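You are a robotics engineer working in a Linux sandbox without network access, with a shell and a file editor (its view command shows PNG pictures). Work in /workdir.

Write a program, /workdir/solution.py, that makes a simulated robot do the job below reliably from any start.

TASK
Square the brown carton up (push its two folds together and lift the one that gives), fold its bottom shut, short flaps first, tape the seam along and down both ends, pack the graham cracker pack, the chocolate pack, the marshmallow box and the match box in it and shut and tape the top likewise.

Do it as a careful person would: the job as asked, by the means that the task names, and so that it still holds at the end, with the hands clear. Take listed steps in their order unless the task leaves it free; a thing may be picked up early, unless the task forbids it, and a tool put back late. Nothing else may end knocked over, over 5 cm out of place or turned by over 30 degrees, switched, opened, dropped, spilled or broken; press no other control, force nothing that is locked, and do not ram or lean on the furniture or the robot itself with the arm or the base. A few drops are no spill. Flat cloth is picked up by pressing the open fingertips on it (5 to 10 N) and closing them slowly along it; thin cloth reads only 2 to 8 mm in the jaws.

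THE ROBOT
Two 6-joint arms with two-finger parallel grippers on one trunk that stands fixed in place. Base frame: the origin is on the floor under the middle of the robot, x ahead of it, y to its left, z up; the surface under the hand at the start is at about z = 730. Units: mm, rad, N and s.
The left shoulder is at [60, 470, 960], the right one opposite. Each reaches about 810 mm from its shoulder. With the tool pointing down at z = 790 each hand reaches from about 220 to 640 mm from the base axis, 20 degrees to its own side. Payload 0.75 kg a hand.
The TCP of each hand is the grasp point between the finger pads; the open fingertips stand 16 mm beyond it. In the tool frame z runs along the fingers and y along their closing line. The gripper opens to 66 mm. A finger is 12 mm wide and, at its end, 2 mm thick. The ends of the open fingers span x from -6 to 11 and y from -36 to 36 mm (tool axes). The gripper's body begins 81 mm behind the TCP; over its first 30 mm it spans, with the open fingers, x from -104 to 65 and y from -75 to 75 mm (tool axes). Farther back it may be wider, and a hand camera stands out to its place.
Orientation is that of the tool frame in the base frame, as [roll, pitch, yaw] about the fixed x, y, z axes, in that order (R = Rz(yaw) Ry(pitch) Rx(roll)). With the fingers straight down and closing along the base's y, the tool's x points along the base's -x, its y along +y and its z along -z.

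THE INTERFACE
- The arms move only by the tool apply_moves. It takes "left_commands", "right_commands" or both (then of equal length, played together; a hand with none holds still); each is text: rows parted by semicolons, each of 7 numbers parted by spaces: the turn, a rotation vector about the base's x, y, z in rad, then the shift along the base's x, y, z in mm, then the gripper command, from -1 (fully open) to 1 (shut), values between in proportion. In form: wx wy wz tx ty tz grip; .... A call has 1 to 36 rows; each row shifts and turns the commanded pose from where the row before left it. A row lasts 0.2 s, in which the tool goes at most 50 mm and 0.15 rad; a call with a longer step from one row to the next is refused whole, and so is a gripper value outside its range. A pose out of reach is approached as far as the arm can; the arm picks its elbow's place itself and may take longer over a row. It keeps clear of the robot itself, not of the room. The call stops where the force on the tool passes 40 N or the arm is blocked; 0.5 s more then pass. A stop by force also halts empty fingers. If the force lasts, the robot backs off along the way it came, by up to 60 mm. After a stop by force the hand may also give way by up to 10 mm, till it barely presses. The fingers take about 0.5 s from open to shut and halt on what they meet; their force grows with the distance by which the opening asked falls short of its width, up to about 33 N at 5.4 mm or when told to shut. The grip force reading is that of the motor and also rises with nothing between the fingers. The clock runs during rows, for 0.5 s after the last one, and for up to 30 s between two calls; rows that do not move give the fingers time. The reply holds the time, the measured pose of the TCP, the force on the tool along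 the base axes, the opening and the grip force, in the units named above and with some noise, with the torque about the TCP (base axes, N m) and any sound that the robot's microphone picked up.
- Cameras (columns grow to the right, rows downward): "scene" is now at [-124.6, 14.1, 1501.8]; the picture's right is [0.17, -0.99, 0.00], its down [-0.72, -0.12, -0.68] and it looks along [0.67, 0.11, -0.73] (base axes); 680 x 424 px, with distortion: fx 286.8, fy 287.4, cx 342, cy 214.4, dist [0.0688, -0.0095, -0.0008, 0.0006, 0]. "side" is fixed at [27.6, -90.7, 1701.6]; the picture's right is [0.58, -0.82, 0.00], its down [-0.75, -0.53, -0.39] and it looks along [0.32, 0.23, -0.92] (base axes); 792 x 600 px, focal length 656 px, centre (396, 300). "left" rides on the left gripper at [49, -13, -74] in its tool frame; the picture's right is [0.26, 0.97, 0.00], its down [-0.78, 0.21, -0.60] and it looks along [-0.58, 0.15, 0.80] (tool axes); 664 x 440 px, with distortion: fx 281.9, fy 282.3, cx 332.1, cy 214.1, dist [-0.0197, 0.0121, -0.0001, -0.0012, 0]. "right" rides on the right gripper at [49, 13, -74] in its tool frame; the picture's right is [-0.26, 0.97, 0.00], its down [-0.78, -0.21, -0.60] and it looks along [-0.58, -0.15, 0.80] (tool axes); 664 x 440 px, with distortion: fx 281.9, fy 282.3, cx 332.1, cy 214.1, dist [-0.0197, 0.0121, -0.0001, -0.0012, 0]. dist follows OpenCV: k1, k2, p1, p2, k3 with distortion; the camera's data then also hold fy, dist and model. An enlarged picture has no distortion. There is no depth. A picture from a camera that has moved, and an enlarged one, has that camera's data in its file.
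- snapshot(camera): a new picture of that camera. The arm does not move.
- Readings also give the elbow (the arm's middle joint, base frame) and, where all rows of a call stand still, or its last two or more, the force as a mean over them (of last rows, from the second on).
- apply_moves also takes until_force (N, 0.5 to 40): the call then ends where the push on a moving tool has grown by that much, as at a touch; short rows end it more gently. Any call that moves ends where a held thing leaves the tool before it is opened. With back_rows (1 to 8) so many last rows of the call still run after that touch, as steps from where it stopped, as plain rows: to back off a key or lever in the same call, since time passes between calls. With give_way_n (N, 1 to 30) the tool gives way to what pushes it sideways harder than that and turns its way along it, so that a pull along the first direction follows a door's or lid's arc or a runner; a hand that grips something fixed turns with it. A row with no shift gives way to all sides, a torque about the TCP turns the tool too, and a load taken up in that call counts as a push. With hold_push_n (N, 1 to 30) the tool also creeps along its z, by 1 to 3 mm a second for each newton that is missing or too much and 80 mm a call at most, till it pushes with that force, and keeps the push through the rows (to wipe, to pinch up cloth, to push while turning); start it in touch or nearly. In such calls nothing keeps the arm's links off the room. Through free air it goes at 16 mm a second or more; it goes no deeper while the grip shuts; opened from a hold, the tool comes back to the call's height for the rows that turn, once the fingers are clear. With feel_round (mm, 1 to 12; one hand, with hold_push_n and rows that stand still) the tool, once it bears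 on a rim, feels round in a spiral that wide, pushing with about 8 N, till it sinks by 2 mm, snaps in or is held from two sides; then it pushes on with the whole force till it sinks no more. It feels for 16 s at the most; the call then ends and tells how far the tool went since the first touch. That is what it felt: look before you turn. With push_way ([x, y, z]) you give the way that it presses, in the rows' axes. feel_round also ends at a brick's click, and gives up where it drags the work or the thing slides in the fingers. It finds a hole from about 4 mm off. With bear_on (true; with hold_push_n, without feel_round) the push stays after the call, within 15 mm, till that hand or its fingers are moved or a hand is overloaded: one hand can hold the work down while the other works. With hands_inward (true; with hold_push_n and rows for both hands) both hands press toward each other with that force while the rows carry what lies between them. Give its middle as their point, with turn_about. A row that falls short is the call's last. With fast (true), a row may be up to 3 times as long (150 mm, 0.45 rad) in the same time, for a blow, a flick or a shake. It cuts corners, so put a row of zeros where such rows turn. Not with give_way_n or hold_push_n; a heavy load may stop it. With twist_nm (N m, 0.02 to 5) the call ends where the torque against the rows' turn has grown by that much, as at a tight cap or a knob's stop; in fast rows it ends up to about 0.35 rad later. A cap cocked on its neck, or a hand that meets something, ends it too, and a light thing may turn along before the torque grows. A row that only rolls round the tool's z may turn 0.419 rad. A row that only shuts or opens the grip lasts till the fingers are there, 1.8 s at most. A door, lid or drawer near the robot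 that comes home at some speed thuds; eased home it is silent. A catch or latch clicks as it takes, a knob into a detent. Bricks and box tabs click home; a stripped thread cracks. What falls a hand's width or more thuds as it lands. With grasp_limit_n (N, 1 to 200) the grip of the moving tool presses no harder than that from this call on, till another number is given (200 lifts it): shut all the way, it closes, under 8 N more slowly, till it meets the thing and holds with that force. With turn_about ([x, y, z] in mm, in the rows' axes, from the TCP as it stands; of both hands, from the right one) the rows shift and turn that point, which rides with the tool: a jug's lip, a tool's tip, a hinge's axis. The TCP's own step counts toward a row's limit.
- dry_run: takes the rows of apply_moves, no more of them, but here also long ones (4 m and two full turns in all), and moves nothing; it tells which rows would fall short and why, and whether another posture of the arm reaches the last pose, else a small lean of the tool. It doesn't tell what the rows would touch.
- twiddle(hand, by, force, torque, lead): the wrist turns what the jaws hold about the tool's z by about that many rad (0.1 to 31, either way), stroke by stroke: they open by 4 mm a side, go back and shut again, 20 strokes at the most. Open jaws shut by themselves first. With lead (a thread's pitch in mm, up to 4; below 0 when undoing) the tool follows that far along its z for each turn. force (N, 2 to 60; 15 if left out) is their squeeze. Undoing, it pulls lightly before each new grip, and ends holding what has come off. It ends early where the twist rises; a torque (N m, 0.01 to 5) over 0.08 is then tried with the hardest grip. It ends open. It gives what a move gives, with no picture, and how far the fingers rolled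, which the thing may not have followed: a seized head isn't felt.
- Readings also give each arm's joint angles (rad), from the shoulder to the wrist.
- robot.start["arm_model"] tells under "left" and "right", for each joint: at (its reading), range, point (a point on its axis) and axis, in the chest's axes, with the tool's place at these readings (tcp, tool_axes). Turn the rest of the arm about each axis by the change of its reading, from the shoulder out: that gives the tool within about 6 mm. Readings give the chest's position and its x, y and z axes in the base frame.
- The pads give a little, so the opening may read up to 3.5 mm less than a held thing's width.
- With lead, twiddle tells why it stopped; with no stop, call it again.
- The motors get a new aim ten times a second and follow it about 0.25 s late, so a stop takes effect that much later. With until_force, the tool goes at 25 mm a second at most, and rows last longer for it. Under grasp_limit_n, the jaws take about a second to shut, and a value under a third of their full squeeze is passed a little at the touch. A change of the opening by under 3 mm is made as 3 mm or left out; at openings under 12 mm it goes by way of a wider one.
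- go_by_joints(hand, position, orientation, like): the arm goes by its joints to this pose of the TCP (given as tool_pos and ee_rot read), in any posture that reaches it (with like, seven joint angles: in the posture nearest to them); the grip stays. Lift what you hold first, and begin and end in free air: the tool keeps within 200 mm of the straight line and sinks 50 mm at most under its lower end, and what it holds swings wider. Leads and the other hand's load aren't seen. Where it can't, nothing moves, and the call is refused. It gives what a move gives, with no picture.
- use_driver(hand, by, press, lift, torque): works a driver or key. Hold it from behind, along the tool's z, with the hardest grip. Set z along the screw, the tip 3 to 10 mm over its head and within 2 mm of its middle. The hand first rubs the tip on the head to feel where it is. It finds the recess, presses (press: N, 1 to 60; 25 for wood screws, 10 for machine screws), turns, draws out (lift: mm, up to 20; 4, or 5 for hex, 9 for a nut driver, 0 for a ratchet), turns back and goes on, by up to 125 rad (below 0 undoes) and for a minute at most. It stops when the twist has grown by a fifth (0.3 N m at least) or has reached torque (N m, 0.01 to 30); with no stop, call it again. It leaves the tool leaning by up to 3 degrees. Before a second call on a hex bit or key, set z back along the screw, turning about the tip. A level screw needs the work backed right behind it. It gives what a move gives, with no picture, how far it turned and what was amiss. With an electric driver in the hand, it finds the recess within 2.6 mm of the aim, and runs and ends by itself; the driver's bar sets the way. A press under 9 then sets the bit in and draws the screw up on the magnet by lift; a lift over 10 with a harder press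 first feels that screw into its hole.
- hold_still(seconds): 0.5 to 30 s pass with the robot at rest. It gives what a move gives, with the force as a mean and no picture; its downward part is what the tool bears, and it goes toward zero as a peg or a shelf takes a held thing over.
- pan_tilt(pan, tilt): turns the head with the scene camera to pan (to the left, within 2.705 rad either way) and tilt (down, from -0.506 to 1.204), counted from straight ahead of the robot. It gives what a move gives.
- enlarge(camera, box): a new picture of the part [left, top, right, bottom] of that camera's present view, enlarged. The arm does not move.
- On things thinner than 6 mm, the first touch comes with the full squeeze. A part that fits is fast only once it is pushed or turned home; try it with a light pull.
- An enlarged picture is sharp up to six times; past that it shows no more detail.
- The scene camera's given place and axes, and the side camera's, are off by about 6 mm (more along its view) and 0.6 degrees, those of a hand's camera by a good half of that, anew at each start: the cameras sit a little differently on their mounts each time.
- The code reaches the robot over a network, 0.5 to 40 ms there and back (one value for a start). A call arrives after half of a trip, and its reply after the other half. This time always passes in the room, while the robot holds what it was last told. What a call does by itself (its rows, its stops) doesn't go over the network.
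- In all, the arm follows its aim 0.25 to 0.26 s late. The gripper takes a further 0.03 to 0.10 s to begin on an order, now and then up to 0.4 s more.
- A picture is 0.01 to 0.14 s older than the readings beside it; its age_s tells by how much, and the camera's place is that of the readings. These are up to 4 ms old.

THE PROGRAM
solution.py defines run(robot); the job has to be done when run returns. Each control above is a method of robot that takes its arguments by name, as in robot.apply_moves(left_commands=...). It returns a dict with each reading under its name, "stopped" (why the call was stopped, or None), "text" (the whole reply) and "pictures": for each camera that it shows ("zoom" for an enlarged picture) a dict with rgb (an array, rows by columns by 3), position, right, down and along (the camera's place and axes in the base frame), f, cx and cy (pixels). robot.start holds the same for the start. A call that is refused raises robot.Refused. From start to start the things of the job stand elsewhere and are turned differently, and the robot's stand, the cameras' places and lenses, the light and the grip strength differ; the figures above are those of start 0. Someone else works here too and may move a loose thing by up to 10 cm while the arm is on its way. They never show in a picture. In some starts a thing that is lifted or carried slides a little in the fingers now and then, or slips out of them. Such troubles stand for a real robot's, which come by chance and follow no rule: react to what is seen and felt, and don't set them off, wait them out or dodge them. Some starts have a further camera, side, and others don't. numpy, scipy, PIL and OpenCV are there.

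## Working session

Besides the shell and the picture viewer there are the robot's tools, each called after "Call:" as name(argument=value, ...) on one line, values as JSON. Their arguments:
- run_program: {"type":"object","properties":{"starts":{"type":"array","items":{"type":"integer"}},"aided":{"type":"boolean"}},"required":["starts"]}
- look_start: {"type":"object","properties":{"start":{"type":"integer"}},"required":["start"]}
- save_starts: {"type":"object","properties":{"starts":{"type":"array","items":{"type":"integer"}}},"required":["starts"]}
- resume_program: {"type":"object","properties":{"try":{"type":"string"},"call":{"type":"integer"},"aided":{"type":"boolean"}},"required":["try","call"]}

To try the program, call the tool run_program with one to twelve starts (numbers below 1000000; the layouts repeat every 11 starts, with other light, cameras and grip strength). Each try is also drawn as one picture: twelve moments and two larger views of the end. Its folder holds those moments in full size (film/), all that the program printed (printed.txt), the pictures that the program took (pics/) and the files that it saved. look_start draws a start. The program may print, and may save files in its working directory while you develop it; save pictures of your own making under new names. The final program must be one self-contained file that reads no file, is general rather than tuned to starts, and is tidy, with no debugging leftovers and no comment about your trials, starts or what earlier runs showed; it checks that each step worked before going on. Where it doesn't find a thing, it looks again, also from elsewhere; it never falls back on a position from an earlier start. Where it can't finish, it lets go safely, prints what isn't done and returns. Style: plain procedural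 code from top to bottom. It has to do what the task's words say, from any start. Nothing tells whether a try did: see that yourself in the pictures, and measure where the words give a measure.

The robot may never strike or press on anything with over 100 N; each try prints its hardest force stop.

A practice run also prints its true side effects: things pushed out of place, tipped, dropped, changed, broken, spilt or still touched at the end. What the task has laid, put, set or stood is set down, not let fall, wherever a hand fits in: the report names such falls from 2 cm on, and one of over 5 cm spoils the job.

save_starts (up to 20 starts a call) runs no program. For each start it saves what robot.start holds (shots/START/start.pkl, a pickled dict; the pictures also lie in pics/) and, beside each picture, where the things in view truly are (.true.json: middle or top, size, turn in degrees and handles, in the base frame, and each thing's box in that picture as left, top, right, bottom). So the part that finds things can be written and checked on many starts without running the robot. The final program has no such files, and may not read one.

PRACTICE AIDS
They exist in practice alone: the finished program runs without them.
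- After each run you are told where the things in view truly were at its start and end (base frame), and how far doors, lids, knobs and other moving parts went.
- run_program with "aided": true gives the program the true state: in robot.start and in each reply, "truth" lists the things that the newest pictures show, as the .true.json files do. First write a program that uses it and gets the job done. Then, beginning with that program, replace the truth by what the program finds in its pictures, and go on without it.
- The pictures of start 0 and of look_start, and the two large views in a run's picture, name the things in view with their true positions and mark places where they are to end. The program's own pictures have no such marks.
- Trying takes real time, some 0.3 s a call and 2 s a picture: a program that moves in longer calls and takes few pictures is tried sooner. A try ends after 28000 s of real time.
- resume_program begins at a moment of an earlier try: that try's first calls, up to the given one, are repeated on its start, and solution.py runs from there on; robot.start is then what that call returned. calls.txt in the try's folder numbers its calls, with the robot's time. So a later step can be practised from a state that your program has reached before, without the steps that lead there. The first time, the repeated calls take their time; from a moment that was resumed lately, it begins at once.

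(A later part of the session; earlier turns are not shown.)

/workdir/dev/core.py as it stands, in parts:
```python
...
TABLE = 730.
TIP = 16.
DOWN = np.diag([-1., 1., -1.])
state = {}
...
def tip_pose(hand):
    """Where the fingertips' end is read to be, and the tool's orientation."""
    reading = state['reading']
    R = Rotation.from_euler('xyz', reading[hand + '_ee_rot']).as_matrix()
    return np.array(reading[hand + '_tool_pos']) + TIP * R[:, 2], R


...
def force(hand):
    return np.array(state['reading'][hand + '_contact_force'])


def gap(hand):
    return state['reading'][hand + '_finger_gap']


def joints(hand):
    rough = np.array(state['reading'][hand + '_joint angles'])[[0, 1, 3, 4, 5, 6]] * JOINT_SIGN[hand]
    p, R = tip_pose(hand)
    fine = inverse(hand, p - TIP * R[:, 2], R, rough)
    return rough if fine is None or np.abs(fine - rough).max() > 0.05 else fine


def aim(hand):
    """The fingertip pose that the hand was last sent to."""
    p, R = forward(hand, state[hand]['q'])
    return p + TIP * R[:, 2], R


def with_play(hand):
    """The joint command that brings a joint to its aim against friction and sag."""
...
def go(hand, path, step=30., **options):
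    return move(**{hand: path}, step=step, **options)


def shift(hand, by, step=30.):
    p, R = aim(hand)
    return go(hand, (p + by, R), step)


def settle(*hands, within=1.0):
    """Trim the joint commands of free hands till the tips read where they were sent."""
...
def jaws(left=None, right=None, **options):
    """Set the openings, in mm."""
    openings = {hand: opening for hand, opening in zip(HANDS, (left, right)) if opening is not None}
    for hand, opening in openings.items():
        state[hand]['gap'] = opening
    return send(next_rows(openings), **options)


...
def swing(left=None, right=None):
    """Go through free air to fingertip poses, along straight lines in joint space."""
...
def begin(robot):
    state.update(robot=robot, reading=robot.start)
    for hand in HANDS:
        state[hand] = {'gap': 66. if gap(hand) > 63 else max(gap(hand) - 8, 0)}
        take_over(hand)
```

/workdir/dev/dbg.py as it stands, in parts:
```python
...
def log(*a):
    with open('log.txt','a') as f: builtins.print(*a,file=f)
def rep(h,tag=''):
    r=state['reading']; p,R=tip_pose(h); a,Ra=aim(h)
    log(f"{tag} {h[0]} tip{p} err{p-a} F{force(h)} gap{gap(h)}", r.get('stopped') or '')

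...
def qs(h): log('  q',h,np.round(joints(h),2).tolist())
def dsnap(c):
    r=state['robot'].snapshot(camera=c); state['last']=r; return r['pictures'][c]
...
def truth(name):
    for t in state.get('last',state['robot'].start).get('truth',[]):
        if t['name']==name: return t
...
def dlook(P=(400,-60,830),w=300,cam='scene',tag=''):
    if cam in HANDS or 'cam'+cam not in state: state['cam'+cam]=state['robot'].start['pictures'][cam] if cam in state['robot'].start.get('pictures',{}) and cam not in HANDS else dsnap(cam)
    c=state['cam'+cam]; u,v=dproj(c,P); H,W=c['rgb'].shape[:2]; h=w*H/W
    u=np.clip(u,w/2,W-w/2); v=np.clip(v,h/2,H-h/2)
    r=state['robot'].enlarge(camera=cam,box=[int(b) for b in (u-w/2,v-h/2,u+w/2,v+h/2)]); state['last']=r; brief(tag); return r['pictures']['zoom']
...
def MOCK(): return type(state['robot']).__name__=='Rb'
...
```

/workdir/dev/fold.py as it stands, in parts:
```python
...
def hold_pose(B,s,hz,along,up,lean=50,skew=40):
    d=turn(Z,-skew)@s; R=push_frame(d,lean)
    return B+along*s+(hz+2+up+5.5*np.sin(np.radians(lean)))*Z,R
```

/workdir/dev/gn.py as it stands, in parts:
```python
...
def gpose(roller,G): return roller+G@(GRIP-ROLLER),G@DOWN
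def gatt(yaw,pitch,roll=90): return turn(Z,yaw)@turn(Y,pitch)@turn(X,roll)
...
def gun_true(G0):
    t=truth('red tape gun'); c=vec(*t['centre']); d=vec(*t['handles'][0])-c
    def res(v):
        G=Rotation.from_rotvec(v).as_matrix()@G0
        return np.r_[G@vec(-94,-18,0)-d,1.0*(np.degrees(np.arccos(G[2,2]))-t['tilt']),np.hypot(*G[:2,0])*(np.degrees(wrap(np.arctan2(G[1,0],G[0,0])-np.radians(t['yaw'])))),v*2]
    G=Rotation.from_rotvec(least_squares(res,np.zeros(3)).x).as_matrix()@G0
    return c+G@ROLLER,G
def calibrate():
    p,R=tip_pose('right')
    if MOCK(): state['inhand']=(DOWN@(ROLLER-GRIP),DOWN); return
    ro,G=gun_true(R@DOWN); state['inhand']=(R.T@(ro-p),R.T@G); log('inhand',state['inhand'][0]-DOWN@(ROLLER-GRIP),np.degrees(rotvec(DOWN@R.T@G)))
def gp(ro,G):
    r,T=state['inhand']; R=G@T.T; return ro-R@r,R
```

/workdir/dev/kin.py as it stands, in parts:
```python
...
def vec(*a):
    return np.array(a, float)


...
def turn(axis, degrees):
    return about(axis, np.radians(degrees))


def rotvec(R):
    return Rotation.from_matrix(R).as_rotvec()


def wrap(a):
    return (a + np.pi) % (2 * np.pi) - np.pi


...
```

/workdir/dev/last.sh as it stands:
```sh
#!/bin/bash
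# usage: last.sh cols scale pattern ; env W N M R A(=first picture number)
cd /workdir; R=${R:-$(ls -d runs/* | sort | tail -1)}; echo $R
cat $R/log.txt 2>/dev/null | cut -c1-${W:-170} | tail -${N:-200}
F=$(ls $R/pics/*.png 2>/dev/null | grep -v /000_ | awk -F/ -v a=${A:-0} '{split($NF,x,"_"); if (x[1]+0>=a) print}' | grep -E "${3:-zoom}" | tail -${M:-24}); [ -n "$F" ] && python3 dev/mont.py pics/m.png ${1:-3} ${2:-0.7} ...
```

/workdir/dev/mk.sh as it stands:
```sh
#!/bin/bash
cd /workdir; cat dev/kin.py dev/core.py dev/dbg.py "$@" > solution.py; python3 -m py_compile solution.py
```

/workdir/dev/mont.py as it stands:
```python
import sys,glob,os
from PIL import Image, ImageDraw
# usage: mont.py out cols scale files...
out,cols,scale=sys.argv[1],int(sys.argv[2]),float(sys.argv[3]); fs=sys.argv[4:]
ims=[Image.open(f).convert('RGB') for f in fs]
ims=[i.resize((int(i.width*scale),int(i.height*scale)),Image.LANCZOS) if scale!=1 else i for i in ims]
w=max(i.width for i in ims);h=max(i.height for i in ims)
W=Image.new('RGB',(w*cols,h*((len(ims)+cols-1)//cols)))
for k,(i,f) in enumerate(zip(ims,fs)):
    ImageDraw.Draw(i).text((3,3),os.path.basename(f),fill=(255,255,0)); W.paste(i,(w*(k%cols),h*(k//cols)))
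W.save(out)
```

View /workdir/pics/m.png

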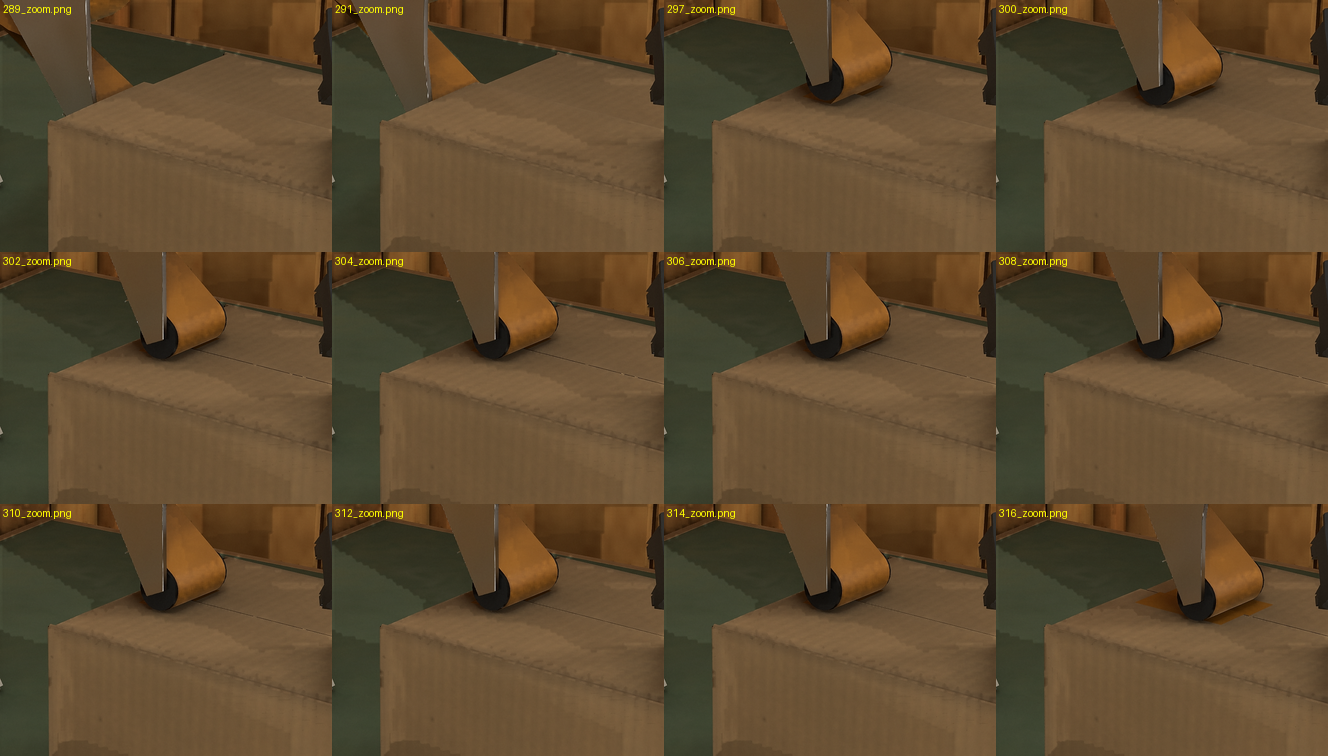

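View /workdir/runs/048_start10/film.png

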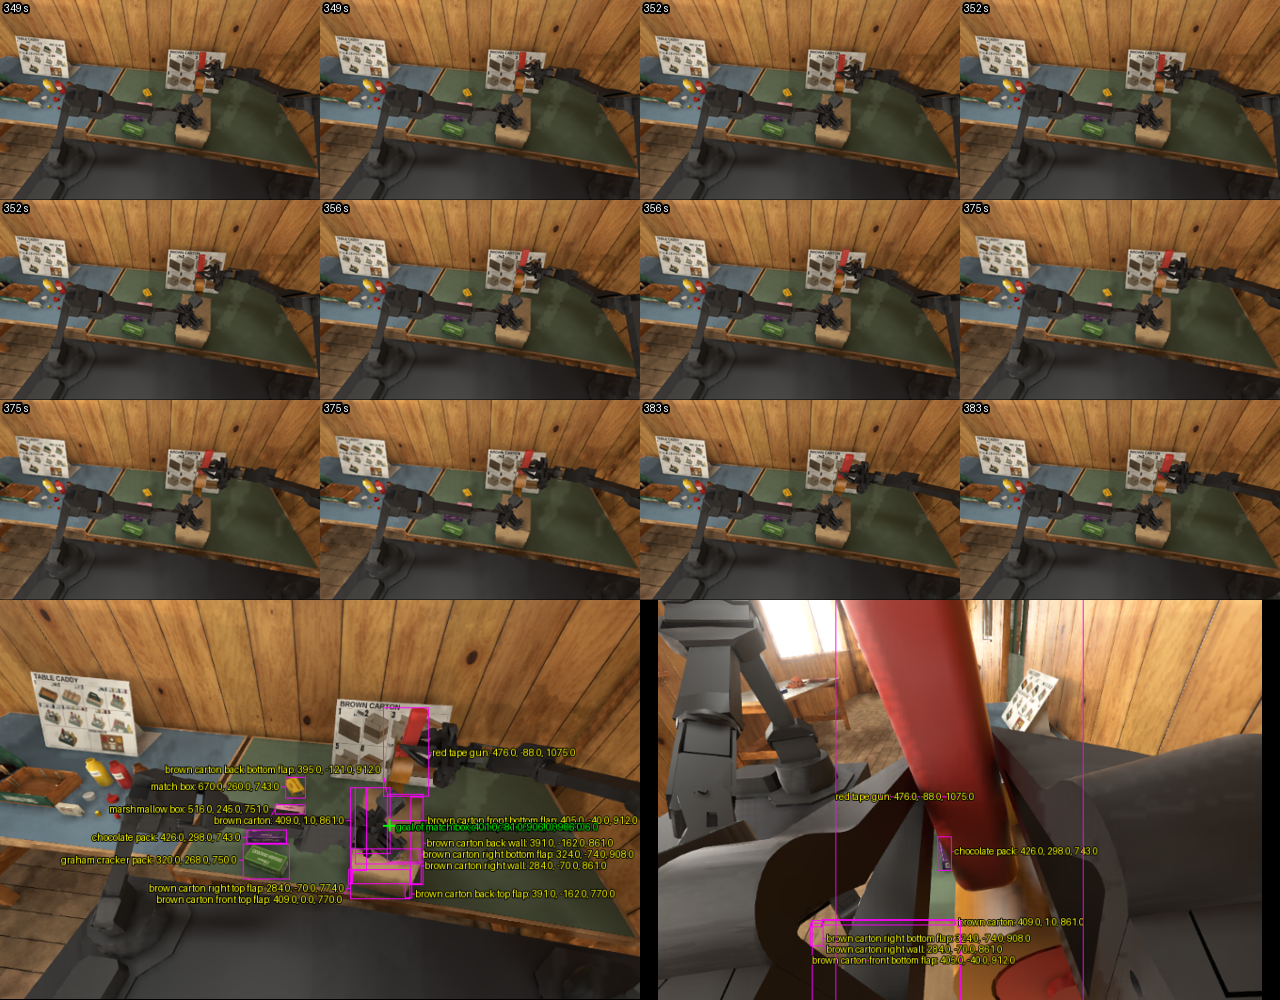

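```bash
cd /workdir && tail -48 runs/048_start10/calls.txt | cut -c1-150; ls runs/048_start10 runs/048_start10/film
```

```text
222 348.6 s apply_moves
223 349.3 s apply_moves
224 349.3 s enlarge
225 350.1 s go_by_joints
226 350.9 s go_by_joints
227 352.5 s apply_moves
228 352.5 s snapshot
229 354.4 s apply_moves
230 355.2 s apply_moves
231 355.9 s apply_moves
232 355.9 s snapshot
233 356.6 s apply_moves
234 356.7 s snapshot
235 356.7 s enlarge
236 358.2 s apply_moves
237 358.2 s enlarge
238 359.4 s apply_moves
239 359.4 s enlarge
240 360.6 s apply_moves
241 360.6 s enlarge
242 362.3 s apply_moves
243 362.3 s enlarge
244 364.3 s apply_moves
245 364.3 s enlarge
246 370.9 s apply_moves
247 371.6 s apply_moves
248 372.4 s apply_moves
249 373.1 s apply_moves
250 373.8 s apply_moves
251 373.8 s enlarge
252 374.8 s apply_moves
253 374.8 s enlarge
254 375.5 s apply_moves
255 375.6 s enlarge
256 376.3 s apply_moves
257 376.3 s enlarge
258 377.1 s apply_moves
259 377.1 s enlarge
260 377.8 s apply_moves
261 377.8 s enlarge
262 378.6 s apply_moves
263 378.6 s enlarge
264 379.3 s apply_moves
265 379.3 s enlarge
266 380.1 s apply_moves
267 380.1 s enlarge
268 382.6 s apply_moves
269 382.6 s enlarge
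runs/048_start10:
calls.txt
film
film.png
log.txt
pics
printed.txt
solution.py

runs/048_start10/film:
00_349s.png
01_349s.png
02_352s.png
03_352s.png
04_352s.png
05_356s.png
06_356s.png
07_375s.png
08_375s.png
09_375s.png
10_383s.png
11_383s.png
```

```bash
cd /workdir
cat > dev/e20.py <<'E'
def run(robot):
    begin(robot); B,s=vec(401,-80,730),turn(Z,-5)@X; w=np.cross(Z,s); W=B+117*s+184*Z
    def L(tag='',cam='side'):
        dlook((400,-80,900),260,'side') if cam=='side' else dlook((330,-80,880),150,'scene')
        if MOCK(): return
        ro,G=gun_true(tip_pose('right')[1]@DOWN); r=ro-W; log(tag,'roller %.0f %.0f %.0f'%(r@s,r@w,r[2]),'pitch %.0f'%np.degrees(np.arctan2(-G[2,0],G[:,0]@s)),'tq',state['reading']['right_ft_torque'][1],'F',force('right'),'gap',gap('right'))
    global brief; brief=lambda t='':0
    P=lambda out,dz,pitch: gp(W+out*s+dz*Z,gatt(-5,pitch))
    if MOCK(): swing(left=hold_pose(B,s,182,-45,0),right=gpose(W-60*s+15*Z,gatt(-5,80)))
    dsnap('scene'); calibrate()
    shift('left',60*Z); shift('left',200*Y)
    for z in (20,30,40,55): go('right',P(-61,z,80),step=5); settle('right',within=2); L('lift')
    dsnap('scene'); calibrate()
    go('right',P(-100,20,80),step=10); settle('right',within=1)
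    x=-100
    for z in (11,9,7,5): 
        go('right',P(x,z,80),step=3); x-=22; go('right',P(x,z,80),step=4); L('z%d'%z)
    go('right',[P(x,50,80),P(-228,50,80),P(-228,20,80)],step=10); settle('right',within=2); log('backward')
    go('right',[P(-228,0,80),P(-190,0,80)],step=4); L('back')
    go('right',[P(-190,50,80),P(-270,40,40),P(-260,-5,20)],step=10); settle('right',within=2); dsnap('scene'); calibrate();
    H=lambda up: hold_pose(B,s,182,30,up,lean=55,skew=80)
    swing(left=H(70)); go('left',H(5)); go('left',H(-26),step=6); L('free','scene')
    go('right',P(-228,-8,20),step=4); L('pressed','scene')
    for z in (-30,-55,-80): go('right',P(-228,z,20),step=4); L('down','scene')
    go('right',[P(-260,-70,20),P(-270,0,30)],step=6); L('off','scene')
E
dev/mk.sh dev/sq.py dev/up.py dev/fold.py dev/gn.py dev/e20.py; python3 -W ignore dev/mock.py 10 | tail -5
```

```text
Traceback (most recent call last):
  File "/workdir/dev/mock.py", line 27, in <module>
    rb=Rb(); G['run'](rb); print('mock ok',rb.n,'calls',rb.r['t'],'s')
             ~~~~~~~~^^^^
  File "solution.py", line 518, in run
    go('right',[P(-190,50,80),P(-270,40,40),P(-260,-5,20)],step=10); settle('right',within=2); dsnap('scene'); calibrate();
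    ~~^^^^^^^^^^^^^^^^^^^^^^^^^^^^^^^^^^^^^^^^^^^^^^^^^^^^^^^^^^^^^
  File "solution.py", line 229, in go
    return move(**{hand: path}, step=step, **options)
  File "solution.py", line 224, in move
    raise Trouble('a pose is out of reach')
Trouble: a pose is out of reach
```

```bash
cd /workdir && for p in 25 30 35 40; do sed -E "s/,20\)(,step=4\); L\('pressed|,step=4\); L\('down|\],step=10\); settle\('right',within=2\); dsnap|,P\(-270,0,30)/,$p)\1/g; s/P\(-270,0,30\)/P(-265,0,45)/; s/P\(-270,40,40\)/P(-265,40,50)/" dev/e20.py > /tmp/e.py; dev/mk.sh dev/sq.py dev/up.py dev/fold.py dev/gn.py /tmp/e.py; echo $p; python3 -W ignore dev/mock.py 10 2>&1| grep -E "mock ok|line .* in run" -A1 | cut -c1-150; done; cat dev/mock.py
```

```text
25
    rb=Rb(); G['run'](rb); print('mock ok',rb.n,'calls',rb.r['t'],'s')
             ~~~~~~~~^^^^
  File "solution.py", line 518, in run
    go('right',[P(-190,50,80),P(-265,40,50),P(-260,-5,25)],step=10); settle('right',within=2); dsnap('scene'); calibrate();
30
    rb=Rb(); G['run'](rb); print('mock ok',rb.n,'calls',rb.r['t'],'s')
             ~~~~~~~~^^^^
  File "solution.py", line 518, in run
    go('right',[P(-190,50,80),P(-265,40,50),P(-260,-5,30)],step=10); settle('right',within=2); dsnap('scene'); calibrate();
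35
    rb=Rb(); G['run'](rb); print('mock ok',rb.n,'calls',rb.r['t'],'s')
             ~~~~~~~~^^^^
  File "solution.py", line 523, in run
    go('right',[P(-260,-70,35),P(-265,0,45)],step=6); L('off','scene')
40
mock ok 27 calls 53.7 s
import sys,pickle,json,glob,os,numpy as np,traceback
st=int(sys.argv[1]) if len(sys.argv)>1 else 10
os.makedirs('/tmp/mock',exist_ok=True); os.chdir('/tmp/mock')
if os.path.exists('log.txt'): os.remove('log.txt')
G={}; exec(compile(open('/workdir/solution.py').read(),'solution.py','exec'),G)
start=pickle.load(open(f'/workdir/shots/{st}/start.pkl','rb'))
T={}
for f in glob.glob(f'/workdir/shots/{st}/pics/*.true.json'):
    for t in json.load(open(f))['things']: T[t['name']]=t
if 'red tape gun' not in T: T['red tape gun']=dict(name='red tape gun',centre=[474,-416,759],yaw=10,tilt=0)
start['truth']=list(T.values())
class Rb:
    class Refused(Exception): pass
    def __init__(s): s.start=start; s.r=dict(start); s.r['stopped']=None; s.r['text']=''; s.n=0
    def apply_moves(s,**k):
        s.n+=1
        for h in('left','right'):
            if h+'_commands' in k:
                A=np.array([[float(x) for x in r.split()] for r in k[h+'_commands'].split(';')])
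                if np.linalg.norm(A[:,3:6],axis=1).max()>50 or np.linalg.norm(A[:,:3],axis=1).max()>.15: print('ROW TOO LONG',np.linalg.norm(A[:,3:6],axis=1).max(),np.linalg.norm(A[:,:3],axis=1).max(),traceback.extract_stack()[2:5])
                q=G['state'][h]['q']; p,R=G['forward'](h,q); p=p.copy(); p[2]=max(p[2],731-16*R[2,2])
                s.r[h+'_tool_pos']=list(p); s.r[h+'_ee_rot']=list(G['Rotation'].from_matrix(R).as_euler('xyz'))
                s.r[h+'_joint angles']=list(np.insert(q*G['JOINT_SIGN'][h],2,0)); s.r[h+'_finger_gap']=G['state'][h]['gap']
        s.r['t']=round(s.r['t']+.5+.2*len(A),1); return dict(s.r)
    def enlarge(s,camera,box): r=dict(s.r); r['pictures']={'zoom':start['pictures'][camera]}; return r
    def __getattr__(s,n): return lambda **k: dict(s.r)
rb=Rb(); G['run'](rb); print('mock ok',rb.n,'calls',rb.r['t'],'s')
if len(sys.argv)>2: print(open('log.txt').read())
```

Call:
resume_program(try="048_start10", call=269, aided=true)

```text
start 10: the program ran to its end; ended at 448 s after 63 calls; force stops 0; side effects: campfire box back bottom is still touched; campfire gun is still touched; picture: runs/049_start10/film.png
truly, at the start (base frame, mm): brown carton middle [460.0, 10.0, 732.0], turned -90.0 degrees; graham cracker pack middle [320.0, 268.0, 750.0], turned 77.0 degrees; brown carton inside top [415.0, 10.0, 813.0], turned -90.0 degrees; chocolate pack middle [426.0, 298.0, 743.0], turned 97.0 degrees; marshmallow box middle [516.0, 245.0, 751.0], turned -89.0 degrees; match box middle [670.0, 260.0, 743.0], turned 36.0 degrees; brown carton front bottom flap middle [369.0, 10.0, 732.0], turned to 0.0 degrees (shut 90.0, open 0.0); brown carton left bottom flap middle [373.0, 45.0, 738.0], turned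 to 0.0 degrees (shut 90.0, open 0.0); brown carton back bottom flap middle [369.0, -150.0, 741.0], turned to 0.0 degrees (shut 90.0, open 0.0); brown carton left wall middle [460.0, 45.0, 738.0], turned to 2.0 degrees (shut 90.0, open 0.0); brown carton back wall middle [460.0, -150.0, 741.0], turned to 178.0 degrees (shut 90.0, open 0.0); brown carton right bottom flap middle [373.0, -185.0, 735.0], turned to -0.0 degrees (shut 90.0, open 0.0); brown carton left top flap middle [547.0, 45.0, 738.0], turned to 0.0 degrees (shut 90.0, open 0.0); brown carton front top flap middle [551.0, 10.0, 732.0], turned to 0.0 degrees (shut 90.0, open 0.0); brown carton back top flap middle [551.0, -150.0, 741.0], turned to 0.0 degrees (shut 90.0, open 0.0)
truly, at the end (base frame, mm): brown carton middle [409.0, 0.0, 861.0], turned 175.0 degrees; graham cracker pack middle [320.0, 268.0, 750.0], turned 77.0 degrees; brown carton inside top [401.0, -81.0, 906.0], turned 175.0 degrees; chocolate pack middle [426.0, 298.0, 743.0], turned 97.0 degrees; marshmallow box middle [516.0, 245.0, 751.0], turned -89.0 degrees; match box middle [670.0, 260.0, 743.0], turned 36.0 degrees; brown carton front bottom flap middle [405.0, -40.0, 912.0], turned to 90.0 degrees (shut 90.0, open 0.0); brown carton back bottom flap middle [395.0, -122.0, 912.0], turned to 90.3 degrees (shut 90.0, open 0.0); red tape gun middle [187.0, -63.0, 1035.0], turned -8.0 degrees; brown carton right bottom flap middle [324.0, -75.0, 908.0], turned to 90.0 degrees (shut 90.0, open 0.0); brown carton back wall middle [391.0, -163.0, 861.0], turned to 91.1 degrees (shut 90.0, open 0.0); brown carton right wall middle [284.0, -71.0, 861.0], turned to 88.9 degrees (shut 90.0, open 0.0); brown carton front top flap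 middle [409.0, -1.0, 770.0], turned to 1.0 degrees (shut 90.0, open 0.0); brown carton left top flap middle [516.0, -92.0, 774.0], turned to 0.0 degrees (shut 90.0, open 0.0); brown carton right top flap middle [284.0, -70.0, 774.0], turned to -0.0 degrees (shut 90.0, open 0.0); leaflet middle [859.0, -80.0, 863.0], turned -90.0 degrees
truly, parts that move: brown carton front bottom flap turns from 90 (shut) to 0 (open) degrees: 0 at the start, 0 to 90.1 on the way, 90 at the end; brown carton left bottom flap turns from 90 (shut) to 0 (open) degrees: 0 at the start, 0 to 90.3 on the way, 90.2 at the end; brown carton back bottom flap turns from 90 (shut) to 0 (open) degrees: 0 at the start, 0 to 90.3 on the way, 90.3 at the end; brown carton left wall turns from 90 (shut) to 0 (open) degrees: 2 at the start, 2 to 88.9 on the way, 88.9 at the end; brown carton back wall turns from 90 (shut) to 0 (open) degrees: 178 at the start, 91.1 to 178 on the way, 91.1 at the end; brown carton right bottom flap turns from 90 (shut) to 0 (open) degrees: -0 at the start, -0 to 90.1 on the way, 90 at the end; brown carton left top flap turns from 90 (shut) to 0 (open) degrees: 0 at the start, 0 to 0 on the way, 0 at the end; brown carton front top flap turns from 90 (shut) to 0 (open) degrees: 0 at the start, 0 to 1.5 on the way, 1 at the end
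```

```bash
cd /workdir && M=16 dev/last.sh 4 0.42
```

```text
runs/049_start10
inhand [ -7.4  -9.5 -15.4] [-1.9 -5.4 -0.6]
lift roller -65 4 20 pitch 81 tq 0.09 F [ 2.7  1.  -5.8] gap 21.6
lift roller -61 0 29 pitch 81 tq 0.14 F [ 0.1  0.  -7.1] gap 21.6
lift roller -63 -0 39 pitch 80 tq 0.14 F [ 0.8 -0.5 -7.6] gap 21.6
lift roller -67 -1 56 pitch 82 tq 0.07 F [ 7.4  3.5 -4. ] gap 21.6
inhand [ -7.6  -8.8 -15.7] [-1.7 -5.3 -0.5]
   TEXT heard: rip
z11 roller -122 -0 12 pitch 80 tq 0.06 F [ 7.1  2.8 -1.7] gap 21.6
   TEXT heard: rip
z9 roller -145 1 12 pitch 80 tq 0.03 F [ 5.8  2.4 -0.5] gap 21.6
   TEXT heard: rip
   TEXT heard: rip
z7 roller -167 -1 12 pitch 80 tq -0.01 F [ 5.   2.5 -0.7] gap 21.6
   TEXT heard: rip
z5 roller -186 -2 12 pitch 79 tq -0.03 F [6.2 3.2 1.1] gap 21.6
backward
   TEXT heard: rip, rip
back roller -197 -1 12 pitch 81 tq 0.41 F [-5.1 -1.4  6.3] gap 21.9
inhand [  2.9 -14.1 -18.2] [-1.9 -5.3 -0.7]
   ASTRAY left [436.6 -88.8 933.6] [ 5.7 -6.2 41.1]
free roller -274 -4 1 pitch 41 tq 0.33 F [ 0.1  1.9 -8.5] gap 21.9
pressed roller -251 0 -27 pitch 47 tq 0.63 F [-5.7 -3.9 -2.5] gap 23.0
down roller -249 0 -49 pitch 47 tq 0.55 F [-2.3  0.7 -0.7] gap 23.0
down roller -251 1 -73 pitch 47 tq 0.57 F [-1.7  0.8 -0.9] gap 23.0
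   TEXT heard: snap
down roller -255 -3 -93 pitch 46 tq 0.43 F [-5.6  1.8  1.3] gap 23.0
off roller -282 -7 -21 pitch 51 tq 0.28 F [-1.   0.4 -8.4] gap 23.0
```

View /workdir/pics/m.png

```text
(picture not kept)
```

```bash
cd /workdir
cat > dev/gn2.py <<'E'
from scipy.optimize import least_squares
ROLLER=vec(141.5,-50.5,0)
def gatt(yaw,pitch,roll=90): return turn(Z,yaw)@turn(Y,pitch)@turn(X,roll)
def set_grip(x0,lean,flip=False,z0=-24):
    Rt=turn(Y,lean)@DOWN@(np.diag([-1,-1,1]) if flip else np.eye(3))   # tool in gun axes
    state['inhand']=state['nominal']=(Rt.T@(ROLLER-vec(x0,-18,z0)),Rt.T)
def gp(ro,G):
    r,T=state['inhand']; R=G@T.T; return ro-R@r,R
def gun_read():
    p,R=tip_pose('right'); r,T=state['inhand']; return p+R@r,R@T
def gun_true():
    G0=gun_read()[1]
    t=truth('red tape gun')
    if MOCK() or not t: return gun_read()
    c=vec(*t['centre']); d=vec(*t['handles'][0])-c
    def res(v):
        G=Rotation.from_rotvec(v).as_matrix()@G0
        return np.r_[G@vec(-94,-18,0)-d,1.0*(np.degrees(np.arccos(G[2,2]))-t['tilt']),np.hypot(*G[:2,0])*(np.degrees(wrap(np.arctan2(G[1,0],G[0,0])-np.radians(t['yaw'])))),v*2]
    G=Rotation.from_rotvec(least_squares(res,np.zeros(3)).x).as_matrix()@G0
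    return c+G@ROLLER,G
def calibrate(use=True):
    dsnap('scene'); p,R=tip_pose('right'); ro,G=gun_true(); r0,T0=state['nominal']
    if use: state['inhand']=(R.T@(ro-p),R.T@G)
    log('inhand (gun axes) roller off',T0.T@(R.T@(ro-p)-r0),'turn',np.degrees(rotvec(T0.T@R.T@G)))
def on_nose(xy,G):
    c=abs(G[2,2]); return gp(vec(*xy[:2],TABLE+29*c+12*np.sqrt(1-c*c)),G)
def take_gun(c,yaw):
    Rg=turn(Z,yaw); ro=c+Rg@ROLLER; P,R=gp(ro,Rg)
    state['right']['gap']=50; swing(right=(P-130*R[:,2],R))
    go('right',(P-50*R[:,2],R)); go('right',(P,R),step=10); settle('right')
    jaws(right=0); rep('right'); calibrate(False)
    go('right',[on_nose(ro+t*vec(-20,40,0),gatt(yaw-(yaw+10)*t,40*t,90*t)) for t in np.linspace(0.1,1,10)],step=15); rep('right'); qs('right'); calibrate(False)
    return ro+vec(-20,40,0)
E
cat > dev/e21.py <<'E'
def run(robot):
    begin(robot); B,s=vec(401,-80,730),turn(Z,-5)@X; w=np.cross(Z,s); W=B+117*s+184*Z
    def L(tag='',cam=None):
        dlook((400,-80,900),260,'side') if cam=='side' else dlook((400,-80,900),200,'scene') if cam else dsnap('scene')
        ro,G=gun_true(); r=ro-W; log(tag,'roller %.0f %.0f %.0f'%(r@s,r@w,r[2]),'pitch %.0f'%np.degrees(np.arctan2(-G[2,0],G[:,0]@s)),'tq',state['reading']['right_ft_torque'][1],'gap',gap('right'))
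    global brief; brief=lambda t='':0
    P=lambda out,dz,pitch,side=0: gp(W+out*s+dz*Z+side*w,gatt(-5,pitch))
    if MOCK(): swing(left=hold_pose(B,s,182,-45,0))
    go('left',hold_pose(B,s,182,-45,-26),step=6)
    set_grip(-78,24); ro=take_gun(vec(474,-416,759),10); dlook(ro+60*Z,170)
    go('right',[gp(vec(*ro[:2],860),gatt(-10,70)),P(30,40,100,-150),P(30,20,110),P(24,-55,110)],step=20); settle('right',within=2); calibrate()
    go('right',P(20,-55,110),step=8); settle('right',within=2); L('free',1)
    for o in (0,-12): go('right',P(o,-55,110),step=4); L('press')
    for z in (-45,-35,-25,-15,-5): go('right',P(-12,z,110),step=4); L('up')
    go('right',[P(20,-8,110),P(20,22,100),P(-3,22,90)],step=8); settle('right',within=2); calibrate(); L('above')
    go('right',[P(-3,2,90),P(-30,2,85)],step=4); L('top')
    go('right',P(-30,25,85),step=8); shift('left',60*Z); go('left',(vec(330,200,1050),aim('left')[1])); x=-35
    for side in (26,20,14,-26,-20,-14):
        go('right',P(x,22,80,side),step=8); settle('right',within=2); go('right',[P(x,2,80,side),P(x-27,2,80,side)],step=4); L('side%d'%side); x-=27; go('right',P(x,22,80,side),step=8)
    L('','side')
    go('right',[P(x,22,70),P(x,2,70),P(-232,2,60),P(-232,22,60),P(-262,22,40),P(-262,0,22)],step=6); settle('right',within=2); calibrate()
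    H=lambda up: hold_pose(B,s,182,30,up,lean=55,skew=80)
    swing(left=H(70)); go('left',H(5)); go('left',H(-26),step=6); go('right',P(-258,-2,22),step=4); settle('right',within=2); L('free')
    go('right',P(-226,-2,22),step=4); L('pressed')
    for z in (-12,-22,-32,-42,-52,-62): go('right',P(-226,z,22),step=4); L('down')
    go('right',[P(-262,-55,22),P(-262,0,35)],step=6); L('off');  go('right',[P(-262,60,45),P(-262,60,60,-120)],step=12); L('away',1)
E
dev/mk.sh dev/fold.py dev/gn2.py dev/e21.py; python3 -W ignore dev/mock.py 10 2>&1| grep -E "mock ok|line .* in (run|take)|Error" -A1 | cut -c1-190
```

```text
mock ok 55 calls 120.7 s
```

Call:
resume_program(try="044_start10", call=190, aided=true)

```text
start 10: the program crashed; ended at 417 s after 91 calls; force stops 0; side effects: campfire box is still touched; campfire box right is still touched; campfire gun is still touched; campfire box left is still touched; picture: runs/050_start10/film.png
truly, at the start (base frame, mm): brown carton middle [460.0, 10.0, 732.0], turned -90.0 degrees; graham cracker pack middle [320.0, 268.0, 750.0], turned 77.0 degrees; brown carton inside top [415.0, 10.0, 813.0], turned -90.0 degrees; chocolate pack middle [426.0, 298.0, 743.0], turned 97.0 degrees; marshmallow box middle [516.0, 245.0, 751.0], turned -89.0 degrees; match box middle [670.0, 260.0, 743.0], turned 36.0 degrees; brown carton front bottom flap middle [369.0, 10.0, 732.0], turned to 0.0 degrees (shut 90.0, open 0.0); brown carton left bottom flap middle [373.0, 45.0, 738.0], turned to 0.0 degrees (shut 90.0, open 0.0); brown carton back bottom flap middle [369.0, -150.0, 741.0], turned to 0.0 degrees (shut 90.0, open 0.0); brown carton left wall middle [460.0, 45.0, 738.0], turned to 2.0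 degrees (shut 90.0, open 0.0); brown carton back wall middle [460.0, -150.0, 741.0], turned to 178.0 degrees (shut 90.0, open 0.0); brown carton right bottom flap middle [373.0, -185.0, 735.0], turned to -0.0 degrees (shut 90.0, open 0.0); brown carton left top flap middle [547.0, 45.0, 738.0], turned to 0.0 degrees (shut 90.0, open 0.0); brown carton front top flap middle [551.0, 10.0, 732.0], turned to 0.0 degrees (shut 90.0, open 0.0); brown carton back top flap middle [551.0, -150.0, 741.0], turned to 0.0 degrees (shut 90.0, open 0.0)
truly, at the end (base frame, mm): brown carton middle [245.0, 14.0, 905.0], turned -142.0 degrees; graham cracker pack middle [320.0, 268.0, 750.0], turned 77.0 degrees; brown carton inside top [269.0, -70.0, 936.0], turned -142.0 degrees; chocolate pack middle [426.0, 298.0, 743.0], turned 97.0 degrees; marshmallow box middle [516.0, 245.0, 751.0], turned -89.0 degrees; match box middle [670.0, 260.0, 743.0], turned 36.0 degrees; red tape gun middle [140.0, -36.0, 1061.0], turned 16.0 degrees; brown carton left wall middle [356.0, -3.0, 989.0], turned to 87.5 degrees (shut 90.0, open 0.0); brown carton left top flap middle [407.0, 35.0, 928.0], turned to 1.4 degrees (shut 90.0, open 0.0); brown carton back wall middle [341.0, -118.0, 901.0], turned to 92.5 degrees (shut 90.0, open 0.0); brown carton left bottom flap middle [305.0, -40.0, 991.0], turned to 88.5 degrees (shut 90.0, open 0.0); brown carton front bottom flap middle [199.0, -34.0, 966.0], turned to 15.4 degrees (shut 90.0, open 0.0); brown carton back bottom flap middle [277.0, -127.0, 953.0], turned to 50.1 degrees (shut 90.0, open 0.0); brown carton right bottom flap middle [226.0, -106.0, 880.0], turned to 88.8 degrees (shut 90.0, open 0.0); brown carton front top flap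 middle [299.0, 54.0, 842.0], turned to 0.8 degrees (shut 90.0, open 0.0); brown carton right wall middle [231.0, -101.0, 817.0], turned to 87.5 degrees (shut 90.0, open 0.0)
truly, parts that move: brown carton front bottom flap turns from 90 (shut) to 0 (open) degrees: 0 at the start, 0 to 88.4 on the way, 15.4 at the end; brown carton left bottom flap turns from 90 (shut) to 0 (open) degrees: 0 at the start, 0 to 94.9 on the way, 88.5 at the end; brown carton back bottom flap turns from 90 (shut) to 0 (open) degrees: 0 at the start, 0 to 90.3 on the way, 50.1 at the end; brown carton left wall turns from 90 (shut) to 0 (open) degrees: 2 at the start, 2 to 92.2 on the way, 87.5 at the end; brown carton back wall turns from 90 (shut) to 0 (open) degrees: 178 at the start, 87.8 to 178 on the way, 92.5 at the end; brown carton right bottom flap turns from 90 (shut) to 0 (open) degrees: -0 at the start, -0 to 90 on the way, 88.8 at the end; brown carton left top flap turns from 90 (shut) to 0 (open) degrees: 0 at the start, 0 to 1.4 on the way, 1.4 at the end; brown carton front top flap turns from 90 (shut) to 0 (open) degrees: 0 at the start, 0 to 2 on the way, 0.8 at the end
Traceback (most recent call last):
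  File "solution.py", line 448, in run
    swing(left=H(70)); go('left',H(5)); go('left',H(-26),step=6); go('right',P(-258,-2,22),step=4); settle('right',within=2); L('free')
                                                                  ~~^^^^^^^^^^^^^^^^^^^^^^^^^^^^^^
  File "solution.py", line 229, in go
    return move(**{hand: path}, step=step, **options)
  File "solution.py", line 224, in move
    raise Trouble('a pose is out of reach')
<run_path>.Trouble: a pose is out of reach
```

```bash
cd /workdir && M=4 dev/last.sh 2 0.8
```

```text
runs/050_start10
   ASTRAY left [360.2 -82.6 920.4] [ 4.  -6.6 28.1]
 r tip[ 400.5 -448.4  734.1] err[ 0.2 -1.2 -0.9] F[3.5 0.4 8.4] gap21.6 
inhand (gun axes) roller off [0.7 2.6 0.9] turn [ 0.1 -0.   1. ]
 r tip[ 462.6 -354.   910.2] err[ 1.3 -2.   2.2] F[ 1.7 -0.3  0.8] gap21.6 
  q right [-0.2, 0.9, 1.63, 1.43, 1.99, -0.32]
inhand (gun axes) roller off [ -4.1 -10.8  11.7] turn [-3.1 -3.4 -0.6]
inhand (gun axes) roller off [ 7.6 -7.5  5.2] turn [-1.6 -2.9 -1.2]
   STOP stopped in row 1 (right hand): the arm was blocked; the commanded pose is now the measured one []
free roller 14 -3 -82 pitch 112 tq -0.14 gap 21.6
   STOP stopped in row 9 (right hand): the arm was blocked; the commanded pose is now the measured one []
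press roller 10 -13 -138 pitch 110 tq -0.34 gap 21.9
press roller 11 0 -80 pitch 103 tq -0.5 gap 22.4
up roller 11 -0 -70 pitch 103 tq -0.42 gap 22.4
up roller 11 1 -61 pitch 103 tq -0.49 gap 22.4
up roller 10 1 -51 pitch 104 tq -0.38 gap 22.7
up roller 11 2 -41 pitch 103 tq -0.41 gap 22.7
up roller 10 1 -31 pitch 104 tq -0.37 gap 22.7
   STOP stopped in row 13 (right hand): the arm was blocked; the commanded pose is now the measured one []
inhand (gun axes) roller off [ 12.2   1.2 -22.8] turn [-0.4  4.3  1.4]
above roller 19 22 -62 pitch 105 tq -0.07 gap 21.9
   STOP stopped in row 10 (right hand): the arm was blocked; the commanded pose is now the measured one []
top roller 8 8 -115 pitch 104 tq -0.25 gap 21.9
   ASTRAY left [ 363.1  -89.3 1000.8] [  7.  -13.3  48.5]
   ASTRAY left [ 335.4  187.4 1094.8] [  5.4 -12.6  44.8]
side26 roller -70 48 10 pitch 81 tq -0.16 gap 21.6
side20 roller -97 40 9 pitch 81 tq -0.24 gap 21.6
side14 roller -105 35 9 pitch 77 tq -0.57 gap 21.9
side-26 roller -112 38 14 pitch 71 tq -0.8 gap 23.2
side-20 roller -113 46 16 pitch 64 tq -0.91 gap 25.1
side-14 roller -118 53 25 pitch 58 tq -1.04 gap 27.0
 roller -127 55 38 pitch 60 tq -0.59 gap 27.0
   STOP stopped in row 1 (right hand): the arm was blocked; the commanded pose is now the measured one []
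inhand (gun axes) roller off [ -28.4   87.  -110. ] turn [ 4.3 30.2 24.2]
   ASTRAY left [ 436.   -95.7 1035.2] [  5.2 -13.   46.6]
   ASTRAY left [ 462.3  -84.7 1004.7] [31.4 -2.  81.2]
   ASTRAY left [468.9 -82.8 998.5] [ 38.1  -0.2 106. ]
```

View /workdir/pics/m.png

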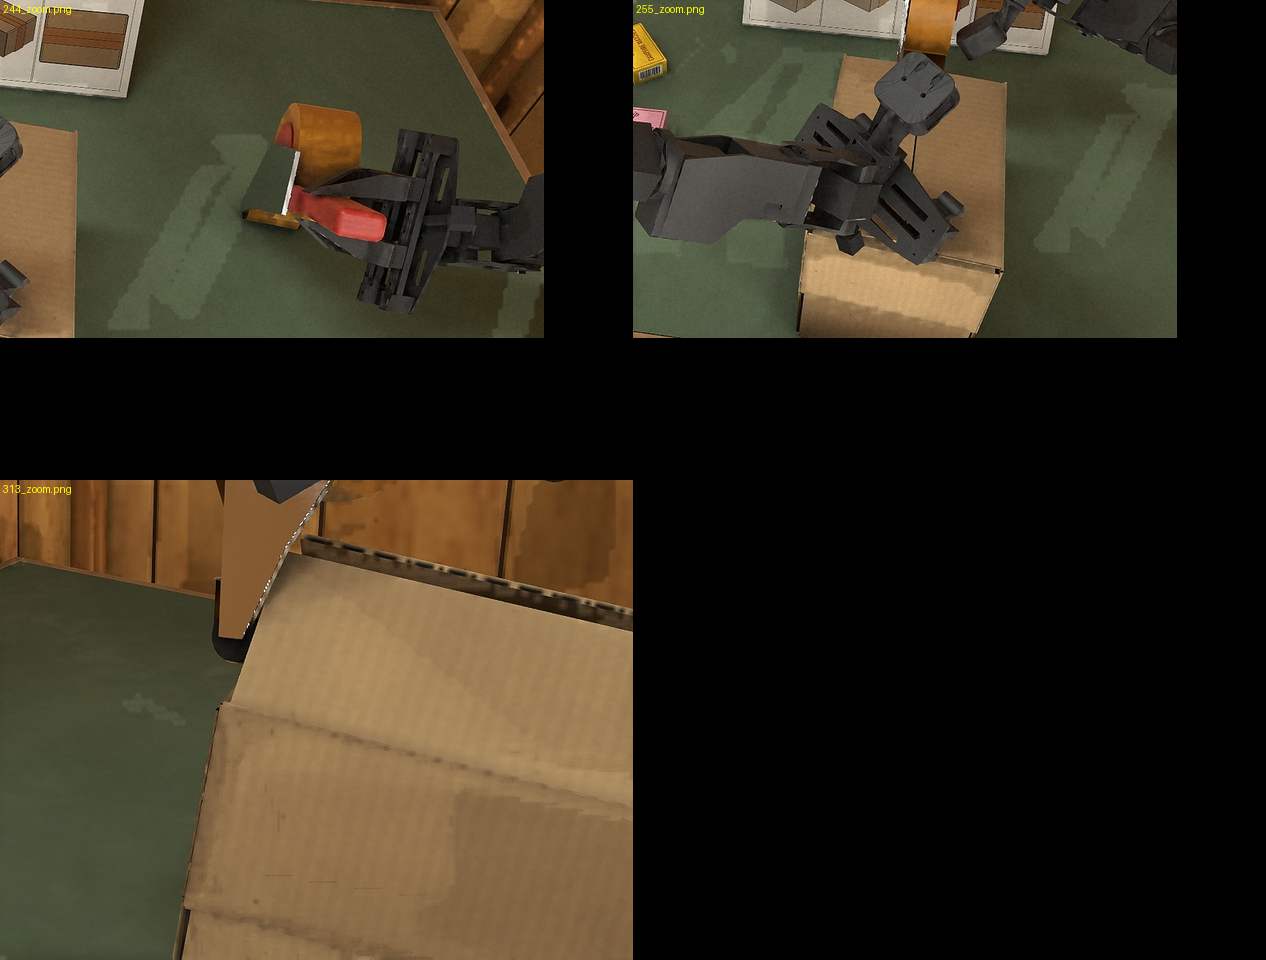

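```bash
cd /workdir && cat >> dev/dbg.py <<'E'
def lag(h,tag=''):
    p,R=tip_pose(h); p=p-TIP*R[:,2]; sp,sR=state[h]['sent']
    log(tag,'q',np.round(joints(h),2).tolist(),'cmd-meas mrad',np.round(1000*(with_play(h)-joints(h))).astype(int).tolist(),'aim-meas',np.round(1000*(state[h]['q']-joints(h))).astype(int).tolist(),'mm',np.round(sp-p),'F',np.round(force(h)))
E
cat > dev/e22.py <<'E'
def run(robot):
    begin(robot); B,s=vec(401,-80,730),turn(Z,-5)@X; w=np.cross(Z,s); W=B+117*s+184*Z
    global brief; brief=lambda t='':0
    P=lambda out,dz,pitch,side=0: gp(W+out*s+dz*Z+side*w,gatt(-5,pitch))
    if MOCK(): swing(left=hold_pose(B,s,182,-45,0))
    go('left',hold_pose(B,s,182,-45,-26),step=6); lag('left')
    set_grip(-78,24); ro=take_gun(vec(474,-416,759),10)
    for pose in [gp(vec(*ro[:2],860),gatt(-10,70)),P(-200,60,40,-250),P(-100,40,80,-200),P(30,40,100,-150),P(30,40,100),P(30,20,110),P(30,-20,110),P(30,-55,110),P(30,-20,110),P(30,-20,100),P(30,-20,90),P(30,40,90)]:
        go('right',pose,step=20); lag('right')
    for k in range(12):
        if not shift('left',-4*Z): break
        lag('left')
E
dev/mk.sh dev/fold.py dev/gn2.py dev/e22.py; python3 -W ignore dev/mock.py 10 2>&1| grep -E "mock ok|line .* in (run|take)|Error" -A1 | cut -c1-190
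```

```text
mock ok 32 calls 52.2 s
```

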